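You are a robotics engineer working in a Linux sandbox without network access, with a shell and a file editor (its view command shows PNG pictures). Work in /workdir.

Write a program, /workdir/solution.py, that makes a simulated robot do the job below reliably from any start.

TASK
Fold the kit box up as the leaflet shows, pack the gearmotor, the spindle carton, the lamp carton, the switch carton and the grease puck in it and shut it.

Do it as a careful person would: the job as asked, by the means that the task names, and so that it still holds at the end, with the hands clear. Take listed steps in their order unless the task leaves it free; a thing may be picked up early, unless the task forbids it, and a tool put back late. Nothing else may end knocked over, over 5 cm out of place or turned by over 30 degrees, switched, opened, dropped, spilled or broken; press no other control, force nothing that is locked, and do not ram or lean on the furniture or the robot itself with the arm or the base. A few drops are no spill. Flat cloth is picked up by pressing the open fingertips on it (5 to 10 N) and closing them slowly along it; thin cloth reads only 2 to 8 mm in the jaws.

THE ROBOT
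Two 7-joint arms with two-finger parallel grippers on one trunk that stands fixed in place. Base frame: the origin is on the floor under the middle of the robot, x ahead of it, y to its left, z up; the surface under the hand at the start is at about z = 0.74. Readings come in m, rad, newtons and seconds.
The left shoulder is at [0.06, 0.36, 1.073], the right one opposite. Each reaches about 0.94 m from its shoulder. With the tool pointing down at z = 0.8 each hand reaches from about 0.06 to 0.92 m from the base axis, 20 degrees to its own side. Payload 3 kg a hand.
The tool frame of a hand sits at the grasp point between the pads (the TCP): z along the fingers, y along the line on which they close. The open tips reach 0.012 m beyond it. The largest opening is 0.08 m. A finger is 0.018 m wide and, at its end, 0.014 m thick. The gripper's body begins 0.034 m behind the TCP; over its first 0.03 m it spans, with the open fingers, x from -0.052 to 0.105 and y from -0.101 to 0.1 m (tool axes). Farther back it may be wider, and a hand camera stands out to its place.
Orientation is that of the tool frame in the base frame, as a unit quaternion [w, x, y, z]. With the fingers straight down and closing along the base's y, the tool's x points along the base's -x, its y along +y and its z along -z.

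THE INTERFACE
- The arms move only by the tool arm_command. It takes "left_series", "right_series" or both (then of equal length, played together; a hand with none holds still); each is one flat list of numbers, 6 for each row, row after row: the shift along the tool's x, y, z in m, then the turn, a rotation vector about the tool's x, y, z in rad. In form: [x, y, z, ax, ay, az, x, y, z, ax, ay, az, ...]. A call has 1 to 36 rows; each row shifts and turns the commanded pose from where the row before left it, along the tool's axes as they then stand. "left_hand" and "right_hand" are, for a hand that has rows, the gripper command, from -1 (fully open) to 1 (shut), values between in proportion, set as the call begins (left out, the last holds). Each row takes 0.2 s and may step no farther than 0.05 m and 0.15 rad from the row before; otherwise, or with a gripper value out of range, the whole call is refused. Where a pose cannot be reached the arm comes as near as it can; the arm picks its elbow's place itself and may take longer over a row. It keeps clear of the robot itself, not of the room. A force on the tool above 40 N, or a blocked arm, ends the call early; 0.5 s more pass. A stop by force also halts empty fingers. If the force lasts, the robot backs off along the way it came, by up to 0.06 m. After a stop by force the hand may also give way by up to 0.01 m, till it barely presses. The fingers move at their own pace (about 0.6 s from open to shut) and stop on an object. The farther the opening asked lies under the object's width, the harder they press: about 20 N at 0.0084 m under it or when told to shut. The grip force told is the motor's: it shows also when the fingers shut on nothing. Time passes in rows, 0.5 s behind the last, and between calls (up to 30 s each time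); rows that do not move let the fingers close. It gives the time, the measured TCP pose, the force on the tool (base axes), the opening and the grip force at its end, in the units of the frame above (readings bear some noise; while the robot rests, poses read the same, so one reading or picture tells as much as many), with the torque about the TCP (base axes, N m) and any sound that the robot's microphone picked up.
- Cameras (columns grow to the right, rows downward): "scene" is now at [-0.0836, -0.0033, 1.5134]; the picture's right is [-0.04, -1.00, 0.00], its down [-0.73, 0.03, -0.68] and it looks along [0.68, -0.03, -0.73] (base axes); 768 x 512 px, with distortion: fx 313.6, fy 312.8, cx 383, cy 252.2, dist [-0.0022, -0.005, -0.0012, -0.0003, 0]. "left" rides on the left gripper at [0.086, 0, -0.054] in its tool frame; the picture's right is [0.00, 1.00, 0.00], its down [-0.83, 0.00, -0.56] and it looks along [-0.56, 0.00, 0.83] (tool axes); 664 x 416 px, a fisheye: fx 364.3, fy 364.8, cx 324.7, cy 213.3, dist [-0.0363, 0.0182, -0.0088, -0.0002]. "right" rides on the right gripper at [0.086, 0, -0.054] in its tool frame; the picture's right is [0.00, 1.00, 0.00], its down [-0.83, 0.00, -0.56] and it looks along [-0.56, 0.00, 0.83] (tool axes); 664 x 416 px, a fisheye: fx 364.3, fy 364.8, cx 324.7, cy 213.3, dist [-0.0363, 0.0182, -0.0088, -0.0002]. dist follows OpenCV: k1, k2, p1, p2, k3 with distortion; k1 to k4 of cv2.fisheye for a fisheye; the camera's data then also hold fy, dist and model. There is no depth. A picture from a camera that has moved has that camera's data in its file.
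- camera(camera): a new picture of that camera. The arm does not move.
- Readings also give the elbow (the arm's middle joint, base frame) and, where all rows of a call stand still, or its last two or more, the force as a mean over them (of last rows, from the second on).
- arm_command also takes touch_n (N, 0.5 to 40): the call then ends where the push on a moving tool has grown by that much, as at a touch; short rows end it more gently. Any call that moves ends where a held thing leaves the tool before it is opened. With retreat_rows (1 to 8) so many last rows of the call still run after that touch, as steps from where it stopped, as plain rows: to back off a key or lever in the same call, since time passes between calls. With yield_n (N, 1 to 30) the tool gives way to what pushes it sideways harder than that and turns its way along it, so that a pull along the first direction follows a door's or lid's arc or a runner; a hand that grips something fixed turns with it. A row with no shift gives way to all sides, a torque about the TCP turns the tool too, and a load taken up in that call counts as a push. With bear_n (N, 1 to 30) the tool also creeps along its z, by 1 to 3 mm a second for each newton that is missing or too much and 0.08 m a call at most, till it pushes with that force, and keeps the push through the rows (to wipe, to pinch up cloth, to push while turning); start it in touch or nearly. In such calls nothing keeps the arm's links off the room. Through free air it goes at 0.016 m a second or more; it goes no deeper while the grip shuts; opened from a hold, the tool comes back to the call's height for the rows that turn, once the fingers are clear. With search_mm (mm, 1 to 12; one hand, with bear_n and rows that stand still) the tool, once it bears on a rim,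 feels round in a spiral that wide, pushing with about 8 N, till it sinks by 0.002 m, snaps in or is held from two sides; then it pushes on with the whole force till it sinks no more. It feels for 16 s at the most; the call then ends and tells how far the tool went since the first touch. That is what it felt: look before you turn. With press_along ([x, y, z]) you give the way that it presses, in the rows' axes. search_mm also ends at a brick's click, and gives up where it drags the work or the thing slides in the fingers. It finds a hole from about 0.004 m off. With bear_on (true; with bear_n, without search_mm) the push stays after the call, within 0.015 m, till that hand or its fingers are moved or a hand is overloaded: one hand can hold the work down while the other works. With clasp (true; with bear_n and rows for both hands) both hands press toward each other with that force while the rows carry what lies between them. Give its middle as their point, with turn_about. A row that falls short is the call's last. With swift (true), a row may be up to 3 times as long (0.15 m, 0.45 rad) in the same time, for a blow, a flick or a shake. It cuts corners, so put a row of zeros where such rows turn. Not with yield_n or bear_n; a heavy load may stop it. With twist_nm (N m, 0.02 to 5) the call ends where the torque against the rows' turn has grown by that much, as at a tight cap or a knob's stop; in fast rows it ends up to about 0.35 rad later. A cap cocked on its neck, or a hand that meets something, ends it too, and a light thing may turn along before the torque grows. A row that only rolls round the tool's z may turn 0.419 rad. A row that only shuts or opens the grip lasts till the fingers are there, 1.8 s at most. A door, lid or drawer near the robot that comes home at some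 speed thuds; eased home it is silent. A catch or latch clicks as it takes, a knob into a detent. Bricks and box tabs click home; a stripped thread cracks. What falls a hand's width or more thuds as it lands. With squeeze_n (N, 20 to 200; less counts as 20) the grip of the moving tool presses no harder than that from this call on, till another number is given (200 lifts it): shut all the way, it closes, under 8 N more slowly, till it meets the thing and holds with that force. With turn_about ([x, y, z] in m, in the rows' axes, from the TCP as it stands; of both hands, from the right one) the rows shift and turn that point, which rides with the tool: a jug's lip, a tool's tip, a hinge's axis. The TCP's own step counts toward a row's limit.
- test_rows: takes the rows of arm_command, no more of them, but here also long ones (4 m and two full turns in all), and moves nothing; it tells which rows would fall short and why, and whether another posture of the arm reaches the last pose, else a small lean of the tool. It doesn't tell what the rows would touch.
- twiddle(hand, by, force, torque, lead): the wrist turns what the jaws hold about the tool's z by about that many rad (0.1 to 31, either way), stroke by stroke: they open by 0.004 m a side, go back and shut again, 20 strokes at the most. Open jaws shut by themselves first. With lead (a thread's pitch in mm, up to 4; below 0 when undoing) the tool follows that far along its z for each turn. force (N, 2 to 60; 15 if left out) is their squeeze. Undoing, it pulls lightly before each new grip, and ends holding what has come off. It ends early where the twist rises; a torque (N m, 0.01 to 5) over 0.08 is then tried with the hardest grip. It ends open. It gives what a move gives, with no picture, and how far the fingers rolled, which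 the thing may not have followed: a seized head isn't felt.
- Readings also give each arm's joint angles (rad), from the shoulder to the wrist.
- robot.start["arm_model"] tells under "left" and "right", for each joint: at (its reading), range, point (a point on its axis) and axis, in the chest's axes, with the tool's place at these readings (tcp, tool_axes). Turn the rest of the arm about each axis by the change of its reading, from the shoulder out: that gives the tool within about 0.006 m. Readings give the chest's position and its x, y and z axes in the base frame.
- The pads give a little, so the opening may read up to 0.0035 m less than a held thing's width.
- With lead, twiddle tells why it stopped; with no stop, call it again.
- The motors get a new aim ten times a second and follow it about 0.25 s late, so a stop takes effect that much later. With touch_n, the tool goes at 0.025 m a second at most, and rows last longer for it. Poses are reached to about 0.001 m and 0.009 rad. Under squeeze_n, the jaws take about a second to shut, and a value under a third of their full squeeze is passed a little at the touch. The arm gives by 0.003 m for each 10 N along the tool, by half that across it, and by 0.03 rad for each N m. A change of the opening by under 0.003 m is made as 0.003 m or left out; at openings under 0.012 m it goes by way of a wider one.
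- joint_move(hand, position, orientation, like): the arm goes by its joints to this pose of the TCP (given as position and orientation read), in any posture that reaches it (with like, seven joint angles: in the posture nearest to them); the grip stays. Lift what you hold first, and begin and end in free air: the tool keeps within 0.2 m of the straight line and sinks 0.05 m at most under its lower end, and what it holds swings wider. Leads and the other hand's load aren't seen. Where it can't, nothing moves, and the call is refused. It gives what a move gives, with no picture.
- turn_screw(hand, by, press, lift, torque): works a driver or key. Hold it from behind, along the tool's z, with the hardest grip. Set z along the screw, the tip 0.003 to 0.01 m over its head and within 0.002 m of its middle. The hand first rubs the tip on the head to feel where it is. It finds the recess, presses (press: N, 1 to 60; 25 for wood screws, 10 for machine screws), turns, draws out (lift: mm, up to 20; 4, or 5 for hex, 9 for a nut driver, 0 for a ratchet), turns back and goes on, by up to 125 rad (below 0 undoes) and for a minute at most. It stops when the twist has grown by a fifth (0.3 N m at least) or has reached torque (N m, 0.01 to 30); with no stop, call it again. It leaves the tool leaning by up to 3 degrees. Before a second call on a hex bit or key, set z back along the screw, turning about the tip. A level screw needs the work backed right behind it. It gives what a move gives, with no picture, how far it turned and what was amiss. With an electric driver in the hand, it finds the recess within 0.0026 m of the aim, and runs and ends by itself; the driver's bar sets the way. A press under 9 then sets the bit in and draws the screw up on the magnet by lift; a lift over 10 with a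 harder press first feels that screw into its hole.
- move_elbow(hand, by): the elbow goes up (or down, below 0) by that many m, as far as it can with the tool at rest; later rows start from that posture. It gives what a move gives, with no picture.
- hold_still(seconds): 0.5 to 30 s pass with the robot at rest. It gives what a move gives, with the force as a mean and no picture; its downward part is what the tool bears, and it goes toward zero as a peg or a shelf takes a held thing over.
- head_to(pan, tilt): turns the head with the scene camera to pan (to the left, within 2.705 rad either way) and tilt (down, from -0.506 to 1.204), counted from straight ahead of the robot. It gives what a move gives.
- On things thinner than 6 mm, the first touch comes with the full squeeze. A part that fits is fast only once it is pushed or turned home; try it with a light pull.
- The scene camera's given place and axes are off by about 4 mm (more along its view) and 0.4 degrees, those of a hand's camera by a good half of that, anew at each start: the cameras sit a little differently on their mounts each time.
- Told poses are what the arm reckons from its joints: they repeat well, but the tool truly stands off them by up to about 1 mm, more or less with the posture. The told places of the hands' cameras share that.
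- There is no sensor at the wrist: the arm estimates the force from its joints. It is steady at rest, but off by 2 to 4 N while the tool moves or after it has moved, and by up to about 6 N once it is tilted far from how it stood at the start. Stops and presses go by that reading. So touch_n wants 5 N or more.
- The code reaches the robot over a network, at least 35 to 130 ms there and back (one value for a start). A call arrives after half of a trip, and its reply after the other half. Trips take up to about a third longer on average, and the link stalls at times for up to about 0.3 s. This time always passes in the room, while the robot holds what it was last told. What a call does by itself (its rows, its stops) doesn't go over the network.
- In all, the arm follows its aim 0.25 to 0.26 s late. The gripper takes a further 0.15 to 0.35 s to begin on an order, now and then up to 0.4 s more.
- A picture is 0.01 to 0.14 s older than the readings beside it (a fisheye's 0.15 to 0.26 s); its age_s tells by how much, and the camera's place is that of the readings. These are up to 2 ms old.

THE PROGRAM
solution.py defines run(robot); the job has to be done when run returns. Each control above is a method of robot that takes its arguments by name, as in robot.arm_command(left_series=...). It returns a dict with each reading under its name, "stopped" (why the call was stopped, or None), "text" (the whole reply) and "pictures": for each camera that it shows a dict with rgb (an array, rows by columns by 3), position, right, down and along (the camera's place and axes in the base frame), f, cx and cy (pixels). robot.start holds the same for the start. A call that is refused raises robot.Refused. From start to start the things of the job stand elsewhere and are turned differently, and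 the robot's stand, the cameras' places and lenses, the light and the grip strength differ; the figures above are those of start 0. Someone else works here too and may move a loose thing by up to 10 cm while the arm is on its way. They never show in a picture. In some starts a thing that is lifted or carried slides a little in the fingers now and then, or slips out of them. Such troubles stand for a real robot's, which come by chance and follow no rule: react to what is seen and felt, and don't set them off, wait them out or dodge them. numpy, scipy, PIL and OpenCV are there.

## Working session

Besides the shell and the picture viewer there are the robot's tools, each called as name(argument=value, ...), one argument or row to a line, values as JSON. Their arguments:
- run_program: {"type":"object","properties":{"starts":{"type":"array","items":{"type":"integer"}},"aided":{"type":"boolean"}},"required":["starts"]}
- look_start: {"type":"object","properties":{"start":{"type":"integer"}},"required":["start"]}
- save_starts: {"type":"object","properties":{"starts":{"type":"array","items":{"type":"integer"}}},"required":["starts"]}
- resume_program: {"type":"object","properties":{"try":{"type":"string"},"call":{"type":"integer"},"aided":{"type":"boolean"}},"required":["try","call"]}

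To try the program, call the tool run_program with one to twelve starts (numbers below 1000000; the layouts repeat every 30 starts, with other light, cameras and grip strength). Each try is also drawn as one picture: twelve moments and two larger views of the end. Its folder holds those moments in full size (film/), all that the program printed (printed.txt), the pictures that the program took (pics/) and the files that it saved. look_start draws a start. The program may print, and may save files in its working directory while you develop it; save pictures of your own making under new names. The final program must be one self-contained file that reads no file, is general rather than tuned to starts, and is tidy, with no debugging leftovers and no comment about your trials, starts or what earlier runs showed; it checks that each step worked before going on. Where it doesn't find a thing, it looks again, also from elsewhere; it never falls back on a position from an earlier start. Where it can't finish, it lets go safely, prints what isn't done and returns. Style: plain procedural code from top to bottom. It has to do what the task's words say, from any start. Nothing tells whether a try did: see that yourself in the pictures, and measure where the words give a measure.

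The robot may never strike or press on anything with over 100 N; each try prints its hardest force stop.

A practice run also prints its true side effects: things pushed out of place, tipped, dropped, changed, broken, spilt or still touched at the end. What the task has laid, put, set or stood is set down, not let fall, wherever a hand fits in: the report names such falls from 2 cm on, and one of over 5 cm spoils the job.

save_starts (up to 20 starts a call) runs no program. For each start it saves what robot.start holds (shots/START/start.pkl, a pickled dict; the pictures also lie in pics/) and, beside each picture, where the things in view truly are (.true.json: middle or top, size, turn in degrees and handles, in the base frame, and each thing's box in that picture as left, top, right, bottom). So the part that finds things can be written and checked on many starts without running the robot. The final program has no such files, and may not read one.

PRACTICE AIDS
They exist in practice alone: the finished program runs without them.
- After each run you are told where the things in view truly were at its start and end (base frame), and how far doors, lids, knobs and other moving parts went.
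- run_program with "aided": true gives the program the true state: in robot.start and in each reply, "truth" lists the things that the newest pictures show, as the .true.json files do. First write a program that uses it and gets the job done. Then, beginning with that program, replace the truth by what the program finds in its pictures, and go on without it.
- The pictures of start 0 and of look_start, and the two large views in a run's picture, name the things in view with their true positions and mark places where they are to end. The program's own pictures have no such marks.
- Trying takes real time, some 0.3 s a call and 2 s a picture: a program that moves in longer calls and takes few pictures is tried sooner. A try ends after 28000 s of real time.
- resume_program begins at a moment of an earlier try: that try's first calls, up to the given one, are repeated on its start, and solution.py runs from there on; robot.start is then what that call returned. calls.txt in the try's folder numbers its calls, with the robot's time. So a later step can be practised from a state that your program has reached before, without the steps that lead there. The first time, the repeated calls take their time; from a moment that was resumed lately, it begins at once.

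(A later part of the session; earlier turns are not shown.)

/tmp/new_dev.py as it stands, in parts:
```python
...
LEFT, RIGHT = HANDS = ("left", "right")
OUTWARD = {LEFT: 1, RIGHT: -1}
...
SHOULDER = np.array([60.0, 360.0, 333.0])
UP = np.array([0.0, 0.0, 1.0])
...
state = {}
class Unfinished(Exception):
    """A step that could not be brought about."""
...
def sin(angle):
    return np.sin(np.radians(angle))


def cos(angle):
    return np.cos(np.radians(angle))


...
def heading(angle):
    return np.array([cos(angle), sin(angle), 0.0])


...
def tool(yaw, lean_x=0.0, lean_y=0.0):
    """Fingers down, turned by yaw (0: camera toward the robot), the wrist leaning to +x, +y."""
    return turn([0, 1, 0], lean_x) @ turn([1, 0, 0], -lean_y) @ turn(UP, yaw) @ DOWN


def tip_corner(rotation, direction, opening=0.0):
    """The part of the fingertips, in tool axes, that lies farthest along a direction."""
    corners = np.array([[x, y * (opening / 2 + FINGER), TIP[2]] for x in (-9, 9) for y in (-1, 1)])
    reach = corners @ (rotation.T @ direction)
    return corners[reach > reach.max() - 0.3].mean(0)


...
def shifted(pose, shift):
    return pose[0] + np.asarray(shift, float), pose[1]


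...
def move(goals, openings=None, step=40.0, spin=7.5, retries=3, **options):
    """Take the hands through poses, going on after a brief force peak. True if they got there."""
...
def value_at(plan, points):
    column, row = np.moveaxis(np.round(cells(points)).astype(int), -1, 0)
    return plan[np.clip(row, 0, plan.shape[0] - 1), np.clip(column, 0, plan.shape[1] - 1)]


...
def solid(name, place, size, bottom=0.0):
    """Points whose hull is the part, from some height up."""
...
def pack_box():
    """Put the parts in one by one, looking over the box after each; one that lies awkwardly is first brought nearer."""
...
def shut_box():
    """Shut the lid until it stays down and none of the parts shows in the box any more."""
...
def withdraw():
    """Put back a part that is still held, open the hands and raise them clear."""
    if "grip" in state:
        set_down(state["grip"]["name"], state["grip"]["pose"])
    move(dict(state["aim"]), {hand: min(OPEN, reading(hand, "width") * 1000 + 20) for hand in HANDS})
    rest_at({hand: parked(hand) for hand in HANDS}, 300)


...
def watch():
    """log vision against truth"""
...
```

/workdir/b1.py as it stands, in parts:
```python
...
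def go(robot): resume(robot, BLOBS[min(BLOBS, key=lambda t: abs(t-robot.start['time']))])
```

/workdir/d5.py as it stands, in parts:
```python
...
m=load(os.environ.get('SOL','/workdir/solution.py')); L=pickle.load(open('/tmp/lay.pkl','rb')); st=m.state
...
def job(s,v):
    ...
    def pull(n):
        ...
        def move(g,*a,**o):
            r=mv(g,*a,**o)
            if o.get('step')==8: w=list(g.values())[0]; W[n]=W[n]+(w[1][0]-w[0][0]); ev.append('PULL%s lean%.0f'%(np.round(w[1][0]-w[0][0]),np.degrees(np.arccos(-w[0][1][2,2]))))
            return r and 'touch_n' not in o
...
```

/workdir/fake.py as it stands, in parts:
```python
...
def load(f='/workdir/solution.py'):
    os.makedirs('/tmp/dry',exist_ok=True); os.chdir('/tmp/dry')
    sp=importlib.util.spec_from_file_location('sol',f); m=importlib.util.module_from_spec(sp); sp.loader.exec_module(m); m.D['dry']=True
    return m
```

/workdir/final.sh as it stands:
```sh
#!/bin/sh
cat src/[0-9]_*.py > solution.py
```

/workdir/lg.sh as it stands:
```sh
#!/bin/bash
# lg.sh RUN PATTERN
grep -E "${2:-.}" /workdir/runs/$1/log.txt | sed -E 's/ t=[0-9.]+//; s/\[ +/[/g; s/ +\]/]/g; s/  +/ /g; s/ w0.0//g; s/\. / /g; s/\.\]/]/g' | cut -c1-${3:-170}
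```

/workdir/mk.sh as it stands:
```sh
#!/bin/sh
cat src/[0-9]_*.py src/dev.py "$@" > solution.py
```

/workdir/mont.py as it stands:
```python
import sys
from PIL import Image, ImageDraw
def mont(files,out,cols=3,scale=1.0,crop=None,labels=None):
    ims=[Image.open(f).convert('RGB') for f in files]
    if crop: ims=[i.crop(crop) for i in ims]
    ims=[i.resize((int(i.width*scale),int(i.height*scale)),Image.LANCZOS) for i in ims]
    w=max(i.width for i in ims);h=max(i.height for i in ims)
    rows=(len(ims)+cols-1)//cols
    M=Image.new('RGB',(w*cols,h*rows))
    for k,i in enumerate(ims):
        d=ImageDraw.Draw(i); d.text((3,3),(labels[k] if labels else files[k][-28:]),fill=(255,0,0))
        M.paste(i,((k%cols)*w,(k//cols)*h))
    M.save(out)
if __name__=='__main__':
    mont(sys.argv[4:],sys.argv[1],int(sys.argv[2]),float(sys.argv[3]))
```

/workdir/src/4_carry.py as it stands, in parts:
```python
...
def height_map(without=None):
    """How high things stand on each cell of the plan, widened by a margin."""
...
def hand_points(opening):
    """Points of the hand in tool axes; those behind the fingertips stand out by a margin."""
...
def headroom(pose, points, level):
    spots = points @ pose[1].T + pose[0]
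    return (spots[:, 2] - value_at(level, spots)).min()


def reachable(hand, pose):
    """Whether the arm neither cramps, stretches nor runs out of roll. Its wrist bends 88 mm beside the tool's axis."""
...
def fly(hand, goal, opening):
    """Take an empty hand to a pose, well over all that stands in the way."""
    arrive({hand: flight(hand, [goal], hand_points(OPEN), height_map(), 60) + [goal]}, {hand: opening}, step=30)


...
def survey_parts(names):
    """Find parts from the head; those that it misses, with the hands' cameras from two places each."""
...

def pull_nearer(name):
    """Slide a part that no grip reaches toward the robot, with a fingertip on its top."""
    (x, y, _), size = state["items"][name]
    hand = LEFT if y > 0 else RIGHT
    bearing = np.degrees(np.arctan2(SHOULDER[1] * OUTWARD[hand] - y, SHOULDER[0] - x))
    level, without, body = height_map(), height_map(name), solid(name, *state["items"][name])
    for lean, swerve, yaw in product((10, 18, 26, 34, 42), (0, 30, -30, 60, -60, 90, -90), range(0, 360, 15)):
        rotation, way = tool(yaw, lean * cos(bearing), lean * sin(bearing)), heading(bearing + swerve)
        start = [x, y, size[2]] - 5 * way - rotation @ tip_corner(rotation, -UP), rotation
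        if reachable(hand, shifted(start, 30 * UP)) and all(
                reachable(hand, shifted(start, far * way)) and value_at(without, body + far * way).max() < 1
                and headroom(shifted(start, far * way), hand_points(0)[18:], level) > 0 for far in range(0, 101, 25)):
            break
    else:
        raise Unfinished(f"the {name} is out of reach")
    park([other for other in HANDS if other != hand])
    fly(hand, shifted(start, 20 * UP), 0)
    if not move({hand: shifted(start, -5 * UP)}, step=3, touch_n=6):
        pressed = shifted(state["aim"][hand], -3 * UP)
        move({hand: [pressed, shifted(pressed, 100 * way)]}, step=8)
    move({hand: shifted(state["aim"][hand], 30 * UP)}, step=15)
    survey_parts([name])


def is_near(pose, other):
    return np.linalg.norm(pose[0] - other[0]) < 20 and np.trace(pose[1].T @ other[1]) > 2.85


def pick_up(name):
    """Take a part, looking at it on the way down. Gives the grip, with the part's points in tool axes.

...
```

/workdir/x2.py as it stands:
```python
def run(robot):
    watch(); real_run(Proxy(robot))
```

```bash
cd /workdir && python3 - <<'EOF'
import pickle
from mont import mont
for n in (6,8,11,16,18,21,26,28,31,36,38,41):
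    d=pickle.load(open(f'runs/083_start2148/p{n}.pkl','rb'))
    print(n,d['camera'],[(t['centre'],t.get('yaw'),t.get('size')) for t in d['truth'] if 'lamp' in t['name']])
mont([f'runs/083_start2148/p{n}.png' for n in (6,8,16,18,26,28)],'v/a.png',2,0.8,None)
EOF
```

```text
6 right [([0.936, -0.29, 0.756], -90.0, [0.068, 0.032, 0.032])]
8 right [([0.912, -0.294, 0.756], -91.0, [0.068, 0.032, 0.032])]
11 scene [([0.912, -0.294, 0.756], -91.0, [0.068, 0.032, 0.032])]
16 right [([0.913, -0.294, 0.756], -91.0, [0.068, 0.032, 0.032])]
18 right [([0.893, -0.296, 0.76], -91.0, [0.068, 0.032, 0.032])]
21 scene [([0.901, -0.296, 0.756], -91.0, [0.068, 0.032, 0.032])]
26 right [([0.901, -0.296, 0.756], -91.0, [0.068, 0.032, 0.032])]
28 right [([0.886, -0.287, 0.756], -91.0, [0.068, 0.032, 0.032])]
31 scene [([0.886, -0.287, 0.756], -91.0, [0.068, 0.032, 0.032])]
36 right [([0.887, -0.288, 0.756], -91.0, [0.068, 0.032, 0.032])]
38 right [([0.871, -0.279, 0.756], -91.0, [0.068, 0.032, 0.032])]
41 scene [([0.871, -0.279, 0.756], -91.0, [0.068, 0.032, 0.032])]
```

View /workdir/v/a.png

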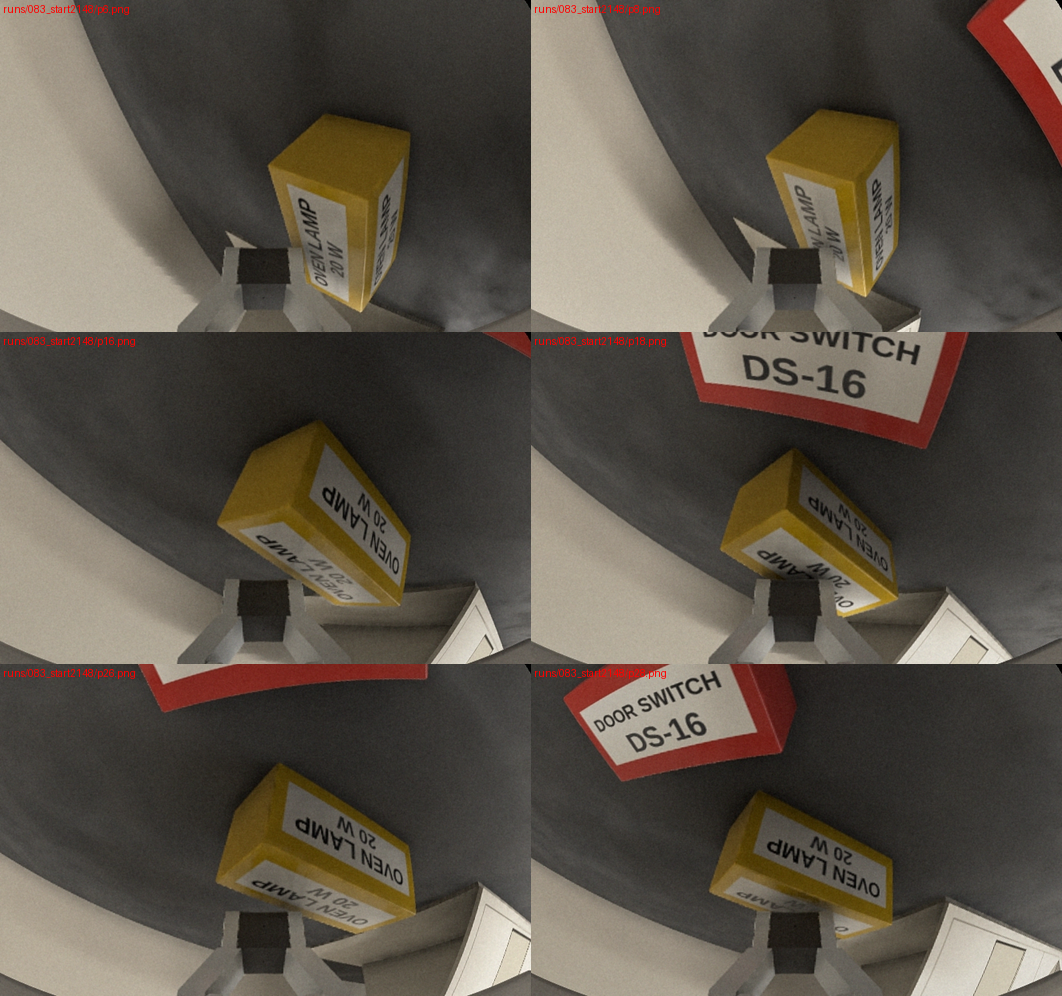

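```bash
cd /workdir && sed -i 's/for a in (.*/for a in ((36, 4, 3), (36, 4, 3), (36, 2, 3), (36, 4, 1)):/' x4.py && ./mk.sh b1.py x4.py && echo built
```

```text
built
```

resume_program(
  try="081_start2148",
  call=275,
  aided=true,
)

```text
start 2148: the program ran to its end; ended at 657 s after 41 calls; force stops 0; side effects: none; picture: runs/084_start2148/film.png
truly, at the start (base frame, m): kit box middle [0.641, -0.073, 0.741], turned 12.0 degrees; gearmotor middle [0.655, 0.422, 0.756], turned -25.0 degrees; kit box inside top [0.641, -0.072, 0.743], turned 12.0 degrees; spindle carton middle [0.581, -0.417, 0.757], turned -36.0 degrees; lamp carton middle [0.936, -0.29, 0.756], turned -91.0 degrees; switch carton middle [0.839, -0.357, 0.751], turned 134.0 degrees; grease puck middle [0.8, 0.424, 0.755], turned 74.0 degrees; kit box left lid wing middle [0.482, 0.148, 0.741], turned to 0.0 degrees (shut 90.0, open 0.0); kit box lid middle [0.591, 0.168, 0.741], turned to 0.0 degrees (shut 90.0, open 0.0); kit box left back ear middle [0.498, 0.025, 0.741], turned to 0.0 degrees (shut 90.0, open 0.0); kit box back wall middle [0.616, 0.05, 0.741], turned to -0.0 degrees (shut 90.0, open 0.0); kit box lid flap middle [0.568, 0.281, 0.741], turned to 0.0 degrees (shut 90.0, open 0.0); kit box right lid wing middle [0.699, 0.194, 0.741], turned to 0.0 degrees (shut 90.0, open 0.0); kit box right back ear middle [0.734, 0.074, 0.741], turned to 0.0 degrees (shut 90.0, open 0.0); kit box left side middle [0.523, -0.098, 0.741], turned to 0.0 degrees (shut 90.0, open 0.0); kit box left front ear middle [0.549, -0.223, 0.741], turned to -0.0 degrees (shut 90.0, open 0.0)
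truly, at the end (base frame, m): kit box middle [0.601, -0.104, 0.741], turned -2.0 degrees; gearmotor middle [0.563, -0.059, 0.759], turned -89.0 degrees; kit box inside top [0.601, -0.102, 0.743], turned -2.0 degrees; spindle carton middle [0.64, -0.054, 0.76], turned -2.0 degrees; lamp carton middle [0.82, -0.282, 0.756], turned -90.0 degrees; switch carton middle [0.839, -0.357, 0.751], turned 134.0 degrees; grease puck middle [0.8, 0.424, 0.755], turned 74.0 degrees; kit box lid flap middle [0.611, 0.207, 0.878], turned to 64.7 degrees (shut 90.0, open 0.0); kit box wall top middle [0.598, -0.202, 0.79], turned to 89.8 degrees (shut 90.0, open 0.0); kit box left lid wing middle [0.518, 0.121, 0.829], turned to 95.4 degrees (shut 90.0, open 0.0); kit box front wall middle [0.598, -0.206, 0.766], turned to 89.4 degrees (shut 90.0, open 0.0); kit box inner wall middle [0.598, -0.198, 0.766], turned to 89.4 degrees (shut 90.0, open 0.0); kit box lid middle [0.608, 0.125, 0.811], turned to 1.4 degrees (shut 90.0, open 0.0)
truly, parts that move: kit box left lid wing turns from 90 (shut) to 0 (open) degrees: 0 at the start, 0 to 95.4 on the way, 95.4 at the end; kit box lid turns from 90 (shut) to 0 (open) degrees: 0 at the start, 0 to 1.4 on the way, 1.4 at the end; kit box left back ear turns from 90 (shut) to 0 (open) degrees: 0 at the start, 0 to 88.2 on the way, 88.2 at the end; kit box back wall turns from 90 (shut) to 0 (open) degrees: -0 at the start, -0 to 27.8 on the way, 27.8 at the end; kit box lid flap turns from 90 (shut) to 0 (open) degrees: 0 at the start, 0 to 64.7 on the way, 64.7 at the end; kit box right lid wing turns from 90 (shut) to 0 (open) degrees: 0 at the start, 0 to 0 on the way, 0 at the end; kit box right back ear turns from 90 (shut) to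 0 (open) degrees: 0 at the start, 0 to 85.2 on the way, 85.2 at the end; kit box left side turns from 90 (shut) to 0 (open) degrees: 0 at the start, 0 to 89.2 on the way, 89.2 at the end
```

```bash
cd /workdir && ./lg.sh 084_start2148 'pull_try:172[46]|PULL' 130; python3 - <<'EOF'
import pickle,glob
for n in range(45):
  for f in glob.glob(f'/workdir/runs/084_start2148/p{n}.pkl'):
    d=pickle.load(open(f,'rb'))
    print(n,d['camera'],[(t['centre'],t.get('yaw')) for t in d['truth'] if 'lamp' in t['name']])
EOF
```

```text
[5] pull_try:1724 r:[358.1 -166.2 50.9] F[-3 -1 6] 
[7] pull_try:1726 r:[322.8 -170.2 51.2] F[1 0 5] 
PULL 36 4 3 back 10.0 swerve 0 lean 42 yaw 75 z0 51.4 moved [-30 -2 0] grasps 0
[15] pull_try:1724 r:[332.9 -180.7 48.7] F[-2 -1 5] 
[17] pull_try:1726 r:[297.4 -184.1 48.6] F[0 0 7] 
PULL 36 4 3 back 10.0 swerve 0 lean 26 yaw 30 z0 48.9 moved [-31 -2 0] grasps 0
[25] pull_try:1724 r:[302.3 -192 46.4] F[-1 -1 4] 
[27] pull_try:1726 r:[269.7 -178.3 46.2] F[2 -1 5] 
PULL 36 2 3 back 10.0 swerve -30 lean 14 yaw 15 z0 46.4 moved [-32 15 0] grasps 6
[35] pull_try:1724 r:[266.3 -149.6 45.3] F[-1 -2 4] 
[37] pull_try:1726 r:[231 -154.9 46] F[2 -1 3] 
PULL 36 4 1 back 10.0 swerve 0 lean 10 yaw 0 z0 45.6 moved [-23 -3 1] grasps 14
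6 right [([0.936, -0.29, 0.756], -91.0)]
8 right [([0.907, -0.292, 0.756], -91.0)]
11 scene [([0.906, -0.292, 0.756], -91.0)]
16 right [([0.906, -0.293, 0.756], -91.0)]
18 right [([0.876, -0.295, 0.756], -91.0)]
21 scene [([0.875, -0.294, 0.756], -91.0)]
26 right [([0.875, -0.294, 0.756], -91.0)]
28 right [([0.844, -0.28, 0.756], -91.0)]
31 scene [([0.843, -0.279, 0.756], -91.0)]
36 right [([0.842, -0.279, 0.756], -91.0)]
38 right [([0.821, -0.282, 0.756], -90.0)]
41 scene [([0.82, -0.282, 0.756], -90.0)]
```

```bash
cd /workdir && python3 - <<'EOF'
p='/workdir/src/4_carry.py'; s=open(p).read()
old=s[s.index("def pull_nearer(name):"):s.index("def is_near(")]
new='''def pull_nearer(name):
    """Slide a part that no grip reaches toward the robot, with a fingertip on its top.

    The stroke is slow and starts as far back as the arm reaches, so that the part does not tip over.
    """
    (x, y, _), size = state["items"][name]
    hand = LEFT if y > 0 else RIGHT
    bearing = np.degrees(np.arctan2(SHOULDER[1] * OUTWARD[hand] - y, SHOULDER[0] - x))
    level, without, body = height_map(), height_map(name), solid(name, *state["items"][name])
    for swerve, back, lean, yaw in product((0, 30, -30, 60, -60, 90, -90), (size[1] / 2 - 6, 2, -5),
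                                           range(10, 47, 4), range(0, 360, 15)):
        rotation, way = tool(yaw, lean * cos(bearing), lean * sin(bearing)), heading(bearing + swerve)
        start = [x, y, size[2]] - back * way - rotation @ tip_corner(rotation, -UP), rotation
        if reachable(hand, shifted(start, 30 * UP)) and all(
                reachable(hand, shifted(start, far * way)) and value_at(without, body + far * way).max() < 1
                and headroom(shifted(start, far * way), hand_points(0)[18:], level) > 0 for far in (0, 20, 40)):
            break
    else:
        raise Unfinished(f"the {name} is out of reach")
    park([other for other in HANDS if other != hand])
    fly(hand, shifted(start, 20 * UP), 0)
    move({hand: shifted(start, 4 * UP)}, step=8, touch_n=12)
    move({hand: shifted(start, -14 * UP)}, step=3, touch_n=6)
    pressed = shifted(state["aim"][hand], -3 * UP)
    move({hand: [pressed, shifted(pressed, 40 * way)]}, step=2)
    move({hand: shifted(state["aim"][hand], 30 * UP)}, step=15)
    survey_parts([name])


'''
open(p,'w').write(s.replace(old,new))
s=open('d5.py').read(); s=s.replace("o.get('step')==8:","o.get('step') in (8,2) and isinstance(list(g.values())[0],list):"); open('d5.py','w').write(s)
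EOF
./mk.sh x2.py; cp solution.py /tmp/new_dev.py
cat > z4.py <<'EOF'
import pickle, numpy as np, importlib.util, sys, glob, time
class Go(Exception): pass
for f in ('/tmp/old_dev.py','/tmp/new_dev.py'):
    spec=importlib.util.spec_from_file_location('m',f); m=importlib.util.module_from_spec(spec); spec.loader.exec_module(m)
    def park(*a): raise Go(sys._getframe(1).f_locals)
    m.park=park
    d=pickle.load(open('/workdir/runs/081_start2148/p274.pkl','rb')); m.state.update(d['state']); m.state['reply']=d['reply']
    st=m.state; name='lamp carton'; p0,size=st['items'][name]; print(f)
    for dx in (-6,0,6,12,18):
        row=[]
        for dy in (-12,-6,0,6,12):
            st['items'][name]=p0+[dx,dy,0],size; t=time.time()
            try: m.pull_nearer(name)
            except Go as g: L=g.args[0]; row.append('s%d b%d l%d y%d'%(L['swerve'],L.get('back',5),L['lean'],L['yaw']))
            except m.Unfinished: row.append('--- %.1fs'%(time.time()-t))
        print(dx,' | '.join('%-18s'%r for r in row))
EOF
cd /tmp && python3 /workdir/z4.py
```

```text
/tmp/old_dev.py
-6 s-30 b5 l34 y60    | s-30 b5 l34 y60    | s-30 b5 l34 y60    | s-30 b5 l34 y60    | s0 b5 l34 y60     
0 s-30 b5 l34 y60    | s-30 b5 l34 y60    | s-30 b5 l34 y60    | s0 b5 l34 y60      | s0 b5 l34 y60     
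6 s-30 b5 l34 y60    | s-30 b5 l34 y60    | s-30 b5 l34 y60    | s-30 b5 l34 y60    | s0 b5 l34 y60     
12 s-30 b5 l42 y75    | s-30 b5 l42 y75    | s-30 b5 l42 y75    | --- 0.1s           | --- 0.1s          
18 s-30 b5 l42 y75    | s-30 b5 l42 y75    | s-30 b5 l42 y75    | --- 0.1s           | s0 b5 l42 y75     
/tmp/new_dev.py
-6 s0 b10 l38 y60     | s0 b10 l38 y60     | s0 b10 l38 y60     | s0 b10 l38 y60     | s0 b10 l38 y60    
0 s0 b10 l42 y75     | s0 b10 l42 y75     | s0 b10 l42 y75     | s0 b10 l42 y75     | s0 b10 l42 y90    
6 s0 b2 l42 y75      | s0 b2 l42 y75      | s0 b2 l42 y75      | s0 b2 l42 y75      | s0 b2 l42 y75     
12 s0 b-5 l42 y75     | s0 b-5 l38 y90     | s0 b-5 l38 y90     | s0 b-5 l42 y75     | s0 b-5 l42 y75    
18 s30 b-5 l42 y195   | --- 0.3s           | --- 0.3s           | --- 0.3s           | --- 0.3s          
```

```bash
cd /workdir && (SOL=/tmp/old_dev.py timeout 560 python3 d5.py "range(30)" 0 old > /tmp/dry_old.txt 2>&1 &) ; SOL=/tmp/new_dev.py timeout 560 python3 d5.py "range(30)" 0 new > /tmp/dry_new.txt 2>&1; sleep 10; wc -l /tmp/dry_old.txt /tmp/dry_new.txt; diff /tmp/dry_old.txt /tmp/dry_new.txt | cut -c1-420
```

```text
   61 /tmp/dry_old.txt
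   61 /tmp/dry_new.txt
  122 total
38c38
< 18 x0 477 st 587,-110 gap 78 aa22 ha41 hh11 tab13 lim17 ERR1 n 382 t 701 spiR>97^40:0/11 geaL>31^33:0/8 geaL^92:5/67 spiR^100:5/33 PULL[-90.  43.   0.] lean34 lamR/12>190^40:0/17 lamR^98:5/26 swiR^95:7/32 greL^95:10/78
---
> 18 x0 477 st 587,-110 gap 78 aa22 ha41 hh11 tab-7 lim19  n 390 t 725 spiR>97^40:0/11 geaL>31^33:0/8 geaL^92:5/67 spiR^100:5/33 PULL[-40.  -3.   0.] lean42 PULL[-36.  17.   0.] lean22 lamR/22>176^76:5/15 lamR^98:5/26 swiR^95:7/32 greL^95:10/78
61c61
< TOT [1200 1033 7823] 261
---
> TOT [1205 1033 7821] 261
```

```bash
cd /workdir && python3 - <<'EOF'
p='/workdir/src/4_carry.py'; s=open(p).read()
s=s.replace('''    move({hand: shifted(start, 4 * UP)}, step=8, touch_n=12)
    move({hand: shifted(start, -14 * UP)}, step=3, touch_n=6)
    pressed = shifted(state["aim"][hand], -3 * UP)
''','''    move({hand: start}, step=4, touch_n=8)
    pressed = shifted(state["aim"][hand], -3.5 * UP)
''')
s=s.replace('''    for swerve, back, lean, yaw in product(''','''    top = body[np.hypot(body[:, 0] - x, body[:, 1] - y) > 10, 2].max()
    for swerve, back, lean, yaw in product(''').replace("start = [x, y, size[2]] - back * way","start = [x, y, top] - back * way")
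open(p,'w').write(s)
EOF
sed -n '/^def pull_nearer/,/^def is_near/p' src/4_carry.py
./mk.sh x2.py; python3 d5.py "[18]" 0 new | cut -c1-260
cat > x5.py <<'EOF'
def run(robot):
    watch(); go(robot)
    try:
        pack_box(); shut_box(); print('done')
    except Unfinished as e: print('UNF', e)
    withdraw()
EOF
./mk.sh b1.py x5.py && echo built
```

```text
def pull_nearer(name):
    """Slide a part that no grip reaches toward the robot, with a fingertip on its top.

    The stroke is slow and starts as far back as the arm reaches, so that the part does not tip over.
    """
    (x, y, _), size = state["items"][name]
    hand = LEFT if y > 0 else RIGHT
    bearing = np.degrees(np.arctan2(SHOULDER[1] * OUTWARD[hand] - y, SHOULDER[0] - x))
    level, without, body = height_map(), height_map(name), solid(name, *state["items"][name])
    top = body[np.hypot(body[:, 0] - x, body[:, 1] - y) > 10, 2].max()
    for swerve, back, lean, yaw in product((0, 30, -30, 60, -60, 90, -90), (size[1] / 2 - 6, 2, -5),
                                           range(10, 47, 4), range(0, 360, 15)):
        rotation, way = tool(yaw, lean * cos(bearing), lean * sin(bearing)), heading(bearing + swerve)
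        start = [x, y, top] - back * way - rotation @ tip_corner(rotation, -UP), rotation
        if reachable(hand, shifted(start, 30 * UP)) and all(
                reachable(hand, shifted(start, far * way)) and value_at(without, body + far * way).max() < 1
                and headroom(shifted(start, far * way), hand_points(0)[18:], level) > 0 for far in (0, 20, 40)):
            break
    else:
        raise Unfinished(f"the {name} is out of reach")
    park([other for other in HANDS if other != hand])
    fly(hand, shifted(start, 20 * UP), 0)
    move({hand: start}, step=4, touch_n=8)
    pressed = shifted(state["aim"][hand], -3.5 * UP)
    move({hand: [pressed, shifted(pressed, 40 * way)]}, step=2)
    move({hand: shifted(state["aim"][hand], 30 * UP)}, step=15)
    survey_parts([name])


def is_near(pose, other):
The box is folded, packed and shut.
18 x0 477 st 587,-110 gap 78 aa22 ha41 hh11 tab5 lim26  n 388 t 722 spiR>97^40:0/11 geaL>31^33:0/8 geaL^92:5/67 spiR^100:5/33 PULL[-40.  -3.   0.] lean42 PULL[-36.  17.   0.] lean22 lamR/22>176^76:5/15 lamR^98:5/26 swiR^95:7/32 greL^95:10/78
TOT [ 37  43 270] 8
built
```

resume_program(
  try="081_start2148",
  call=275,
  aided=true,
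)

```text
start 2148: the program ran to its end; ended at 789 s after 104 calls; force stops 0; side effects: none; picture: runs/085_start2148/film.png
truly, at the start (base frame, m): kit box middle [0.641, -0.073, 0.741], turned 12.0 degrees; gearmotor middle [0.655, 0.422, 0.756], turned -25.0 degrees; kit box inside top [0.641, -0.072, 0.743], turned 12.0 degrees; spindle carton middle [0.581, -0.417, 0.757], turned -36.0 degrees; lamp carton middle [0.936, -0.29, 0.756], turned -91.0 degrees; switch carton middle [0.839, -0.357, 0.751], turned 134.0 degrees; grease puck middle [0.8, 0.424, 0.755], turned 74.0 degrees; kit box left lid wing middle [0.482, 0.148, 0.741], turned to 0.0 degrees (shut 90.0, open 0.0); kit box lid middle [0.591, 0.168, 0.741], turned to 0.0 degrees (shut 90.0, open 0.0); kit box left back ear middle [0.498, 0.025, 0.741], turned to 0.0 degrees (shut 90.0, open 0.0); kit box back wall middle [0.616, 0.05, 0.741], turned to -0.0 degrees (shut 90.0, open 0.0); kit box lid flap middle [0.568, 0.281, 0.741], turned to 0.0 degrees (shut 90.0, open 0.0); kit box right lid wing middle [0.699, 0.194, 0.741], turned to 0.0 degrees (shut 90.0, open 0.0); kit box right back ear middle [0.734, 0.074, 0.741], turned to 0.0 degrees (shut 90.0, open 0.0); kit box left side middle [0.523, -0.098, 0.741], turned to 0.0 degrees (shut 90.0, open 0.0); kit box left front ear middle [0.549, -0.223, 0.741], turned to -0.0 degrees (shut 90.0, open 0.0)
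truly, at the end (base frame, m): kit box middle [0.598, -0.104, 0.741], turned -2.0 degrees; kit box wall top middle [0.594, -0.202, 0.79], turned to 89.8 degrees (shut 90.0, open 0.0); kit box front wall middle [0.594, -0.206, 0.766], turned to 89.4 degrees (shut 90.0, open 0.0); kit box inner wall middle [0.594, -0.199, 0.766], turned to 89.4 degrees (shut 90.0, open 0.0); kit box lid flap middle [0.594, -0.194, 0.767], turned to 86.3 degrees (shut 90.0, open 0.0)
truly, parts that move: kit box left lid wing turns from 90 (shut) to 0 (open) degrees: 0 at the start, 0 to 95.4 on the way, 95 at the end; kit box lid turns from 90 (shut) to 0 (open) degrees: 0 at the start, 0 to 93.4 on the way, 93.4 at the end; kit box left back ear turns from 90 (shut) to 0 (open) degrees: 0 at the start, 0 to 90.1 on the way, 89.5 at the end; kit box back wall turns from 90 (shut) to 0 (open) degrees: -0 at the start, -0 to 90.5 on the way, 87.5 at the end; kit box lid flap turns from 90 (shut) to 0 (open) degrees: 0 at the start, 0 to 99.7 on the way, 86.3 at the end; kit box right lid wing turns from 90 (shut) to 0 (open) degrees: 0 at the start, 0 to 97 on the way, 96.5 at the end; kit box right back ear turns from 90 (shut) to 0 (open) degrees: 0 at the start, 0 to 90 on the way, 89.5 at the end; kit box left side turns from 90 (shut) to 0 (open) degrees: 0 at the start, 0 to 89.3 on the way, 89.3 at the end
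done
```

```bash
cd /workdir && ./lg.sh 085_start2148 'pull|PART lamp|STOP|reach' 140; cat runs/085_start2148/printed.txt | tail -5
```

```text
[2] pull_nearer:903 r:[357.5 -166.9 71.1] F[-2 -1 -1] 
[3] pull_nearer:904 r:[357.5 -166.8 51] F[-3 -2 1] 
[4] pull_nearer:906 r:[319.4 -171.5 50.8] F[1 1 6] 
[5] pull_nearer:907 r:[318.8 -172.5 76.5] F[-2 0 0] 
PART lamp c scene True [896.2 -292.5 85.8] err [-0.8 0.5 -3.2]
[8] pull_nearer:903 r:[324.2 -187.5 67.6] F[-2 0 -1] 
[9] pull_nearer:904 r:[323.9 -185.1 48.7] F[-1 -1 2] 
[10] pull_nearer:906 r:[289.1 -169.8 48.2] F[1 -2 5] 
[11] pull_nearer:907 r:[288 -169.3 74.1] F[-2 0 2] 
PART lamp c scene True [862.1 -276.7 88.9] err [0.1 -0.7 -0.1]
PART lamp c right True [859.1 -275 -91.1] err [-2.9 1 -0.1]
PART lamp c right True [745.5 -410 89] err [-1.5 1 0]
PART lamp c right True [745.5 -411.9 89.3] err [-1.5 -0.9 0.3]
PART lamp c right True [645.6 -142.6 87.7] err [-1.4 0.4 -0.3]
[52] set_down:963 r:[-51.4 -39.9 25.5] F[1 -1 -1] w33.7 g7 STOP stopped in row 9 (right hand): the force on the tool changed by as much as w
PART lamp c scene False
PART lamp c left False
PART lamp c right False
done
```

```bash
cd /workdir && ./final.sh && cp -r src src_bak13 && cp solution.py final_086.py && md5sum solution.py && diff final_080.py solution.py; python3 -m pyflakes solution.py 2>&1 | head; awk 'length>120' solution.py | wc -l
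```

```text
ebb7d0e46c58d50241c4a26a26feca80  solution.py
784a785
>     """Whether the arm neither cramps, stretches nor runs out of roll. Its wrist bends 88 mm beside the tool's axis."""
785a787
>     x, y, z = wrist @ pose[1]
787c789,790
<     return np.hypot(*wrist[:2]) > 320 and np.linalg.norm(wrist) < 790 and -195 < roll < 105
---
>     return np.hypot(*wrist[:2]) > 320 and np.linalg.norm(wrist) < 790 and np.hypot(np.hypot(x, y) - 88, z) < 714 \
>         and -195 < roll < 105
880c883,886
<     """Slide a part that no grip reaches toward the robot, with a fingertip on its top."""
---
>     """Slide a part that no grip reaches toward the robot, with a fingertip on its top.
> 
>     The stroke is slow and starts as far back as the arm reaches, so that the part does not tip over.
>     """
885c891,893
<     for lean, swerve, yaw in product((10, 18, 26, 34, 42), (0, 30, -30, 60, -60, 90, -90), range(0, 360, 15)):
---
>     top = body[np.hypot(body[:, 0] - x, body[:, 1] - y) > 10, 2].max()
>     for swerve, back, lean, yaw in product((0, 30, -30, 60, -60, 90, -90), (size[1] / 2 - 6, 2, -5),
>                                            range(10, 47, 4), range(0, 360, 15)):
887c895
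<         start = [x, y, size[2]] - 5 * way - rotation @ tip_corner(rotation, -UP), rotation
---
>         start = [x, y, top] - back * way - rotation @ tip_corner(rotation, -UP), rotation
890c898
<                 and headroom(shifted(start, far * way), hand_points(0)[18:], level) > 0 for far in range(0, 101, 25)):
---
>                 and headroom(shifted(start, far * way), hand_points(0)[18:], level) > 0 for far in (0, 20, 40)):
896,898c904,906
<     if not move({hand: shifted(start, -5 * UP)}, step=3, touch_n=6):
<         pressed = shifted(state["aim"][hand], -3 * UP)
<         move({hand: [pressed, shifted(pressed, 100 * way)]}, step=8)
---
>     move({hand: start}, step=4, touch_n=8)
>     pressed = shifted(state["aim"][hand], -3.5 * UP)
>     move({hand: [pressed, shifted(pressed, 40 * way)]}, step=2)
python3.13: No module named pyflakes
0
```

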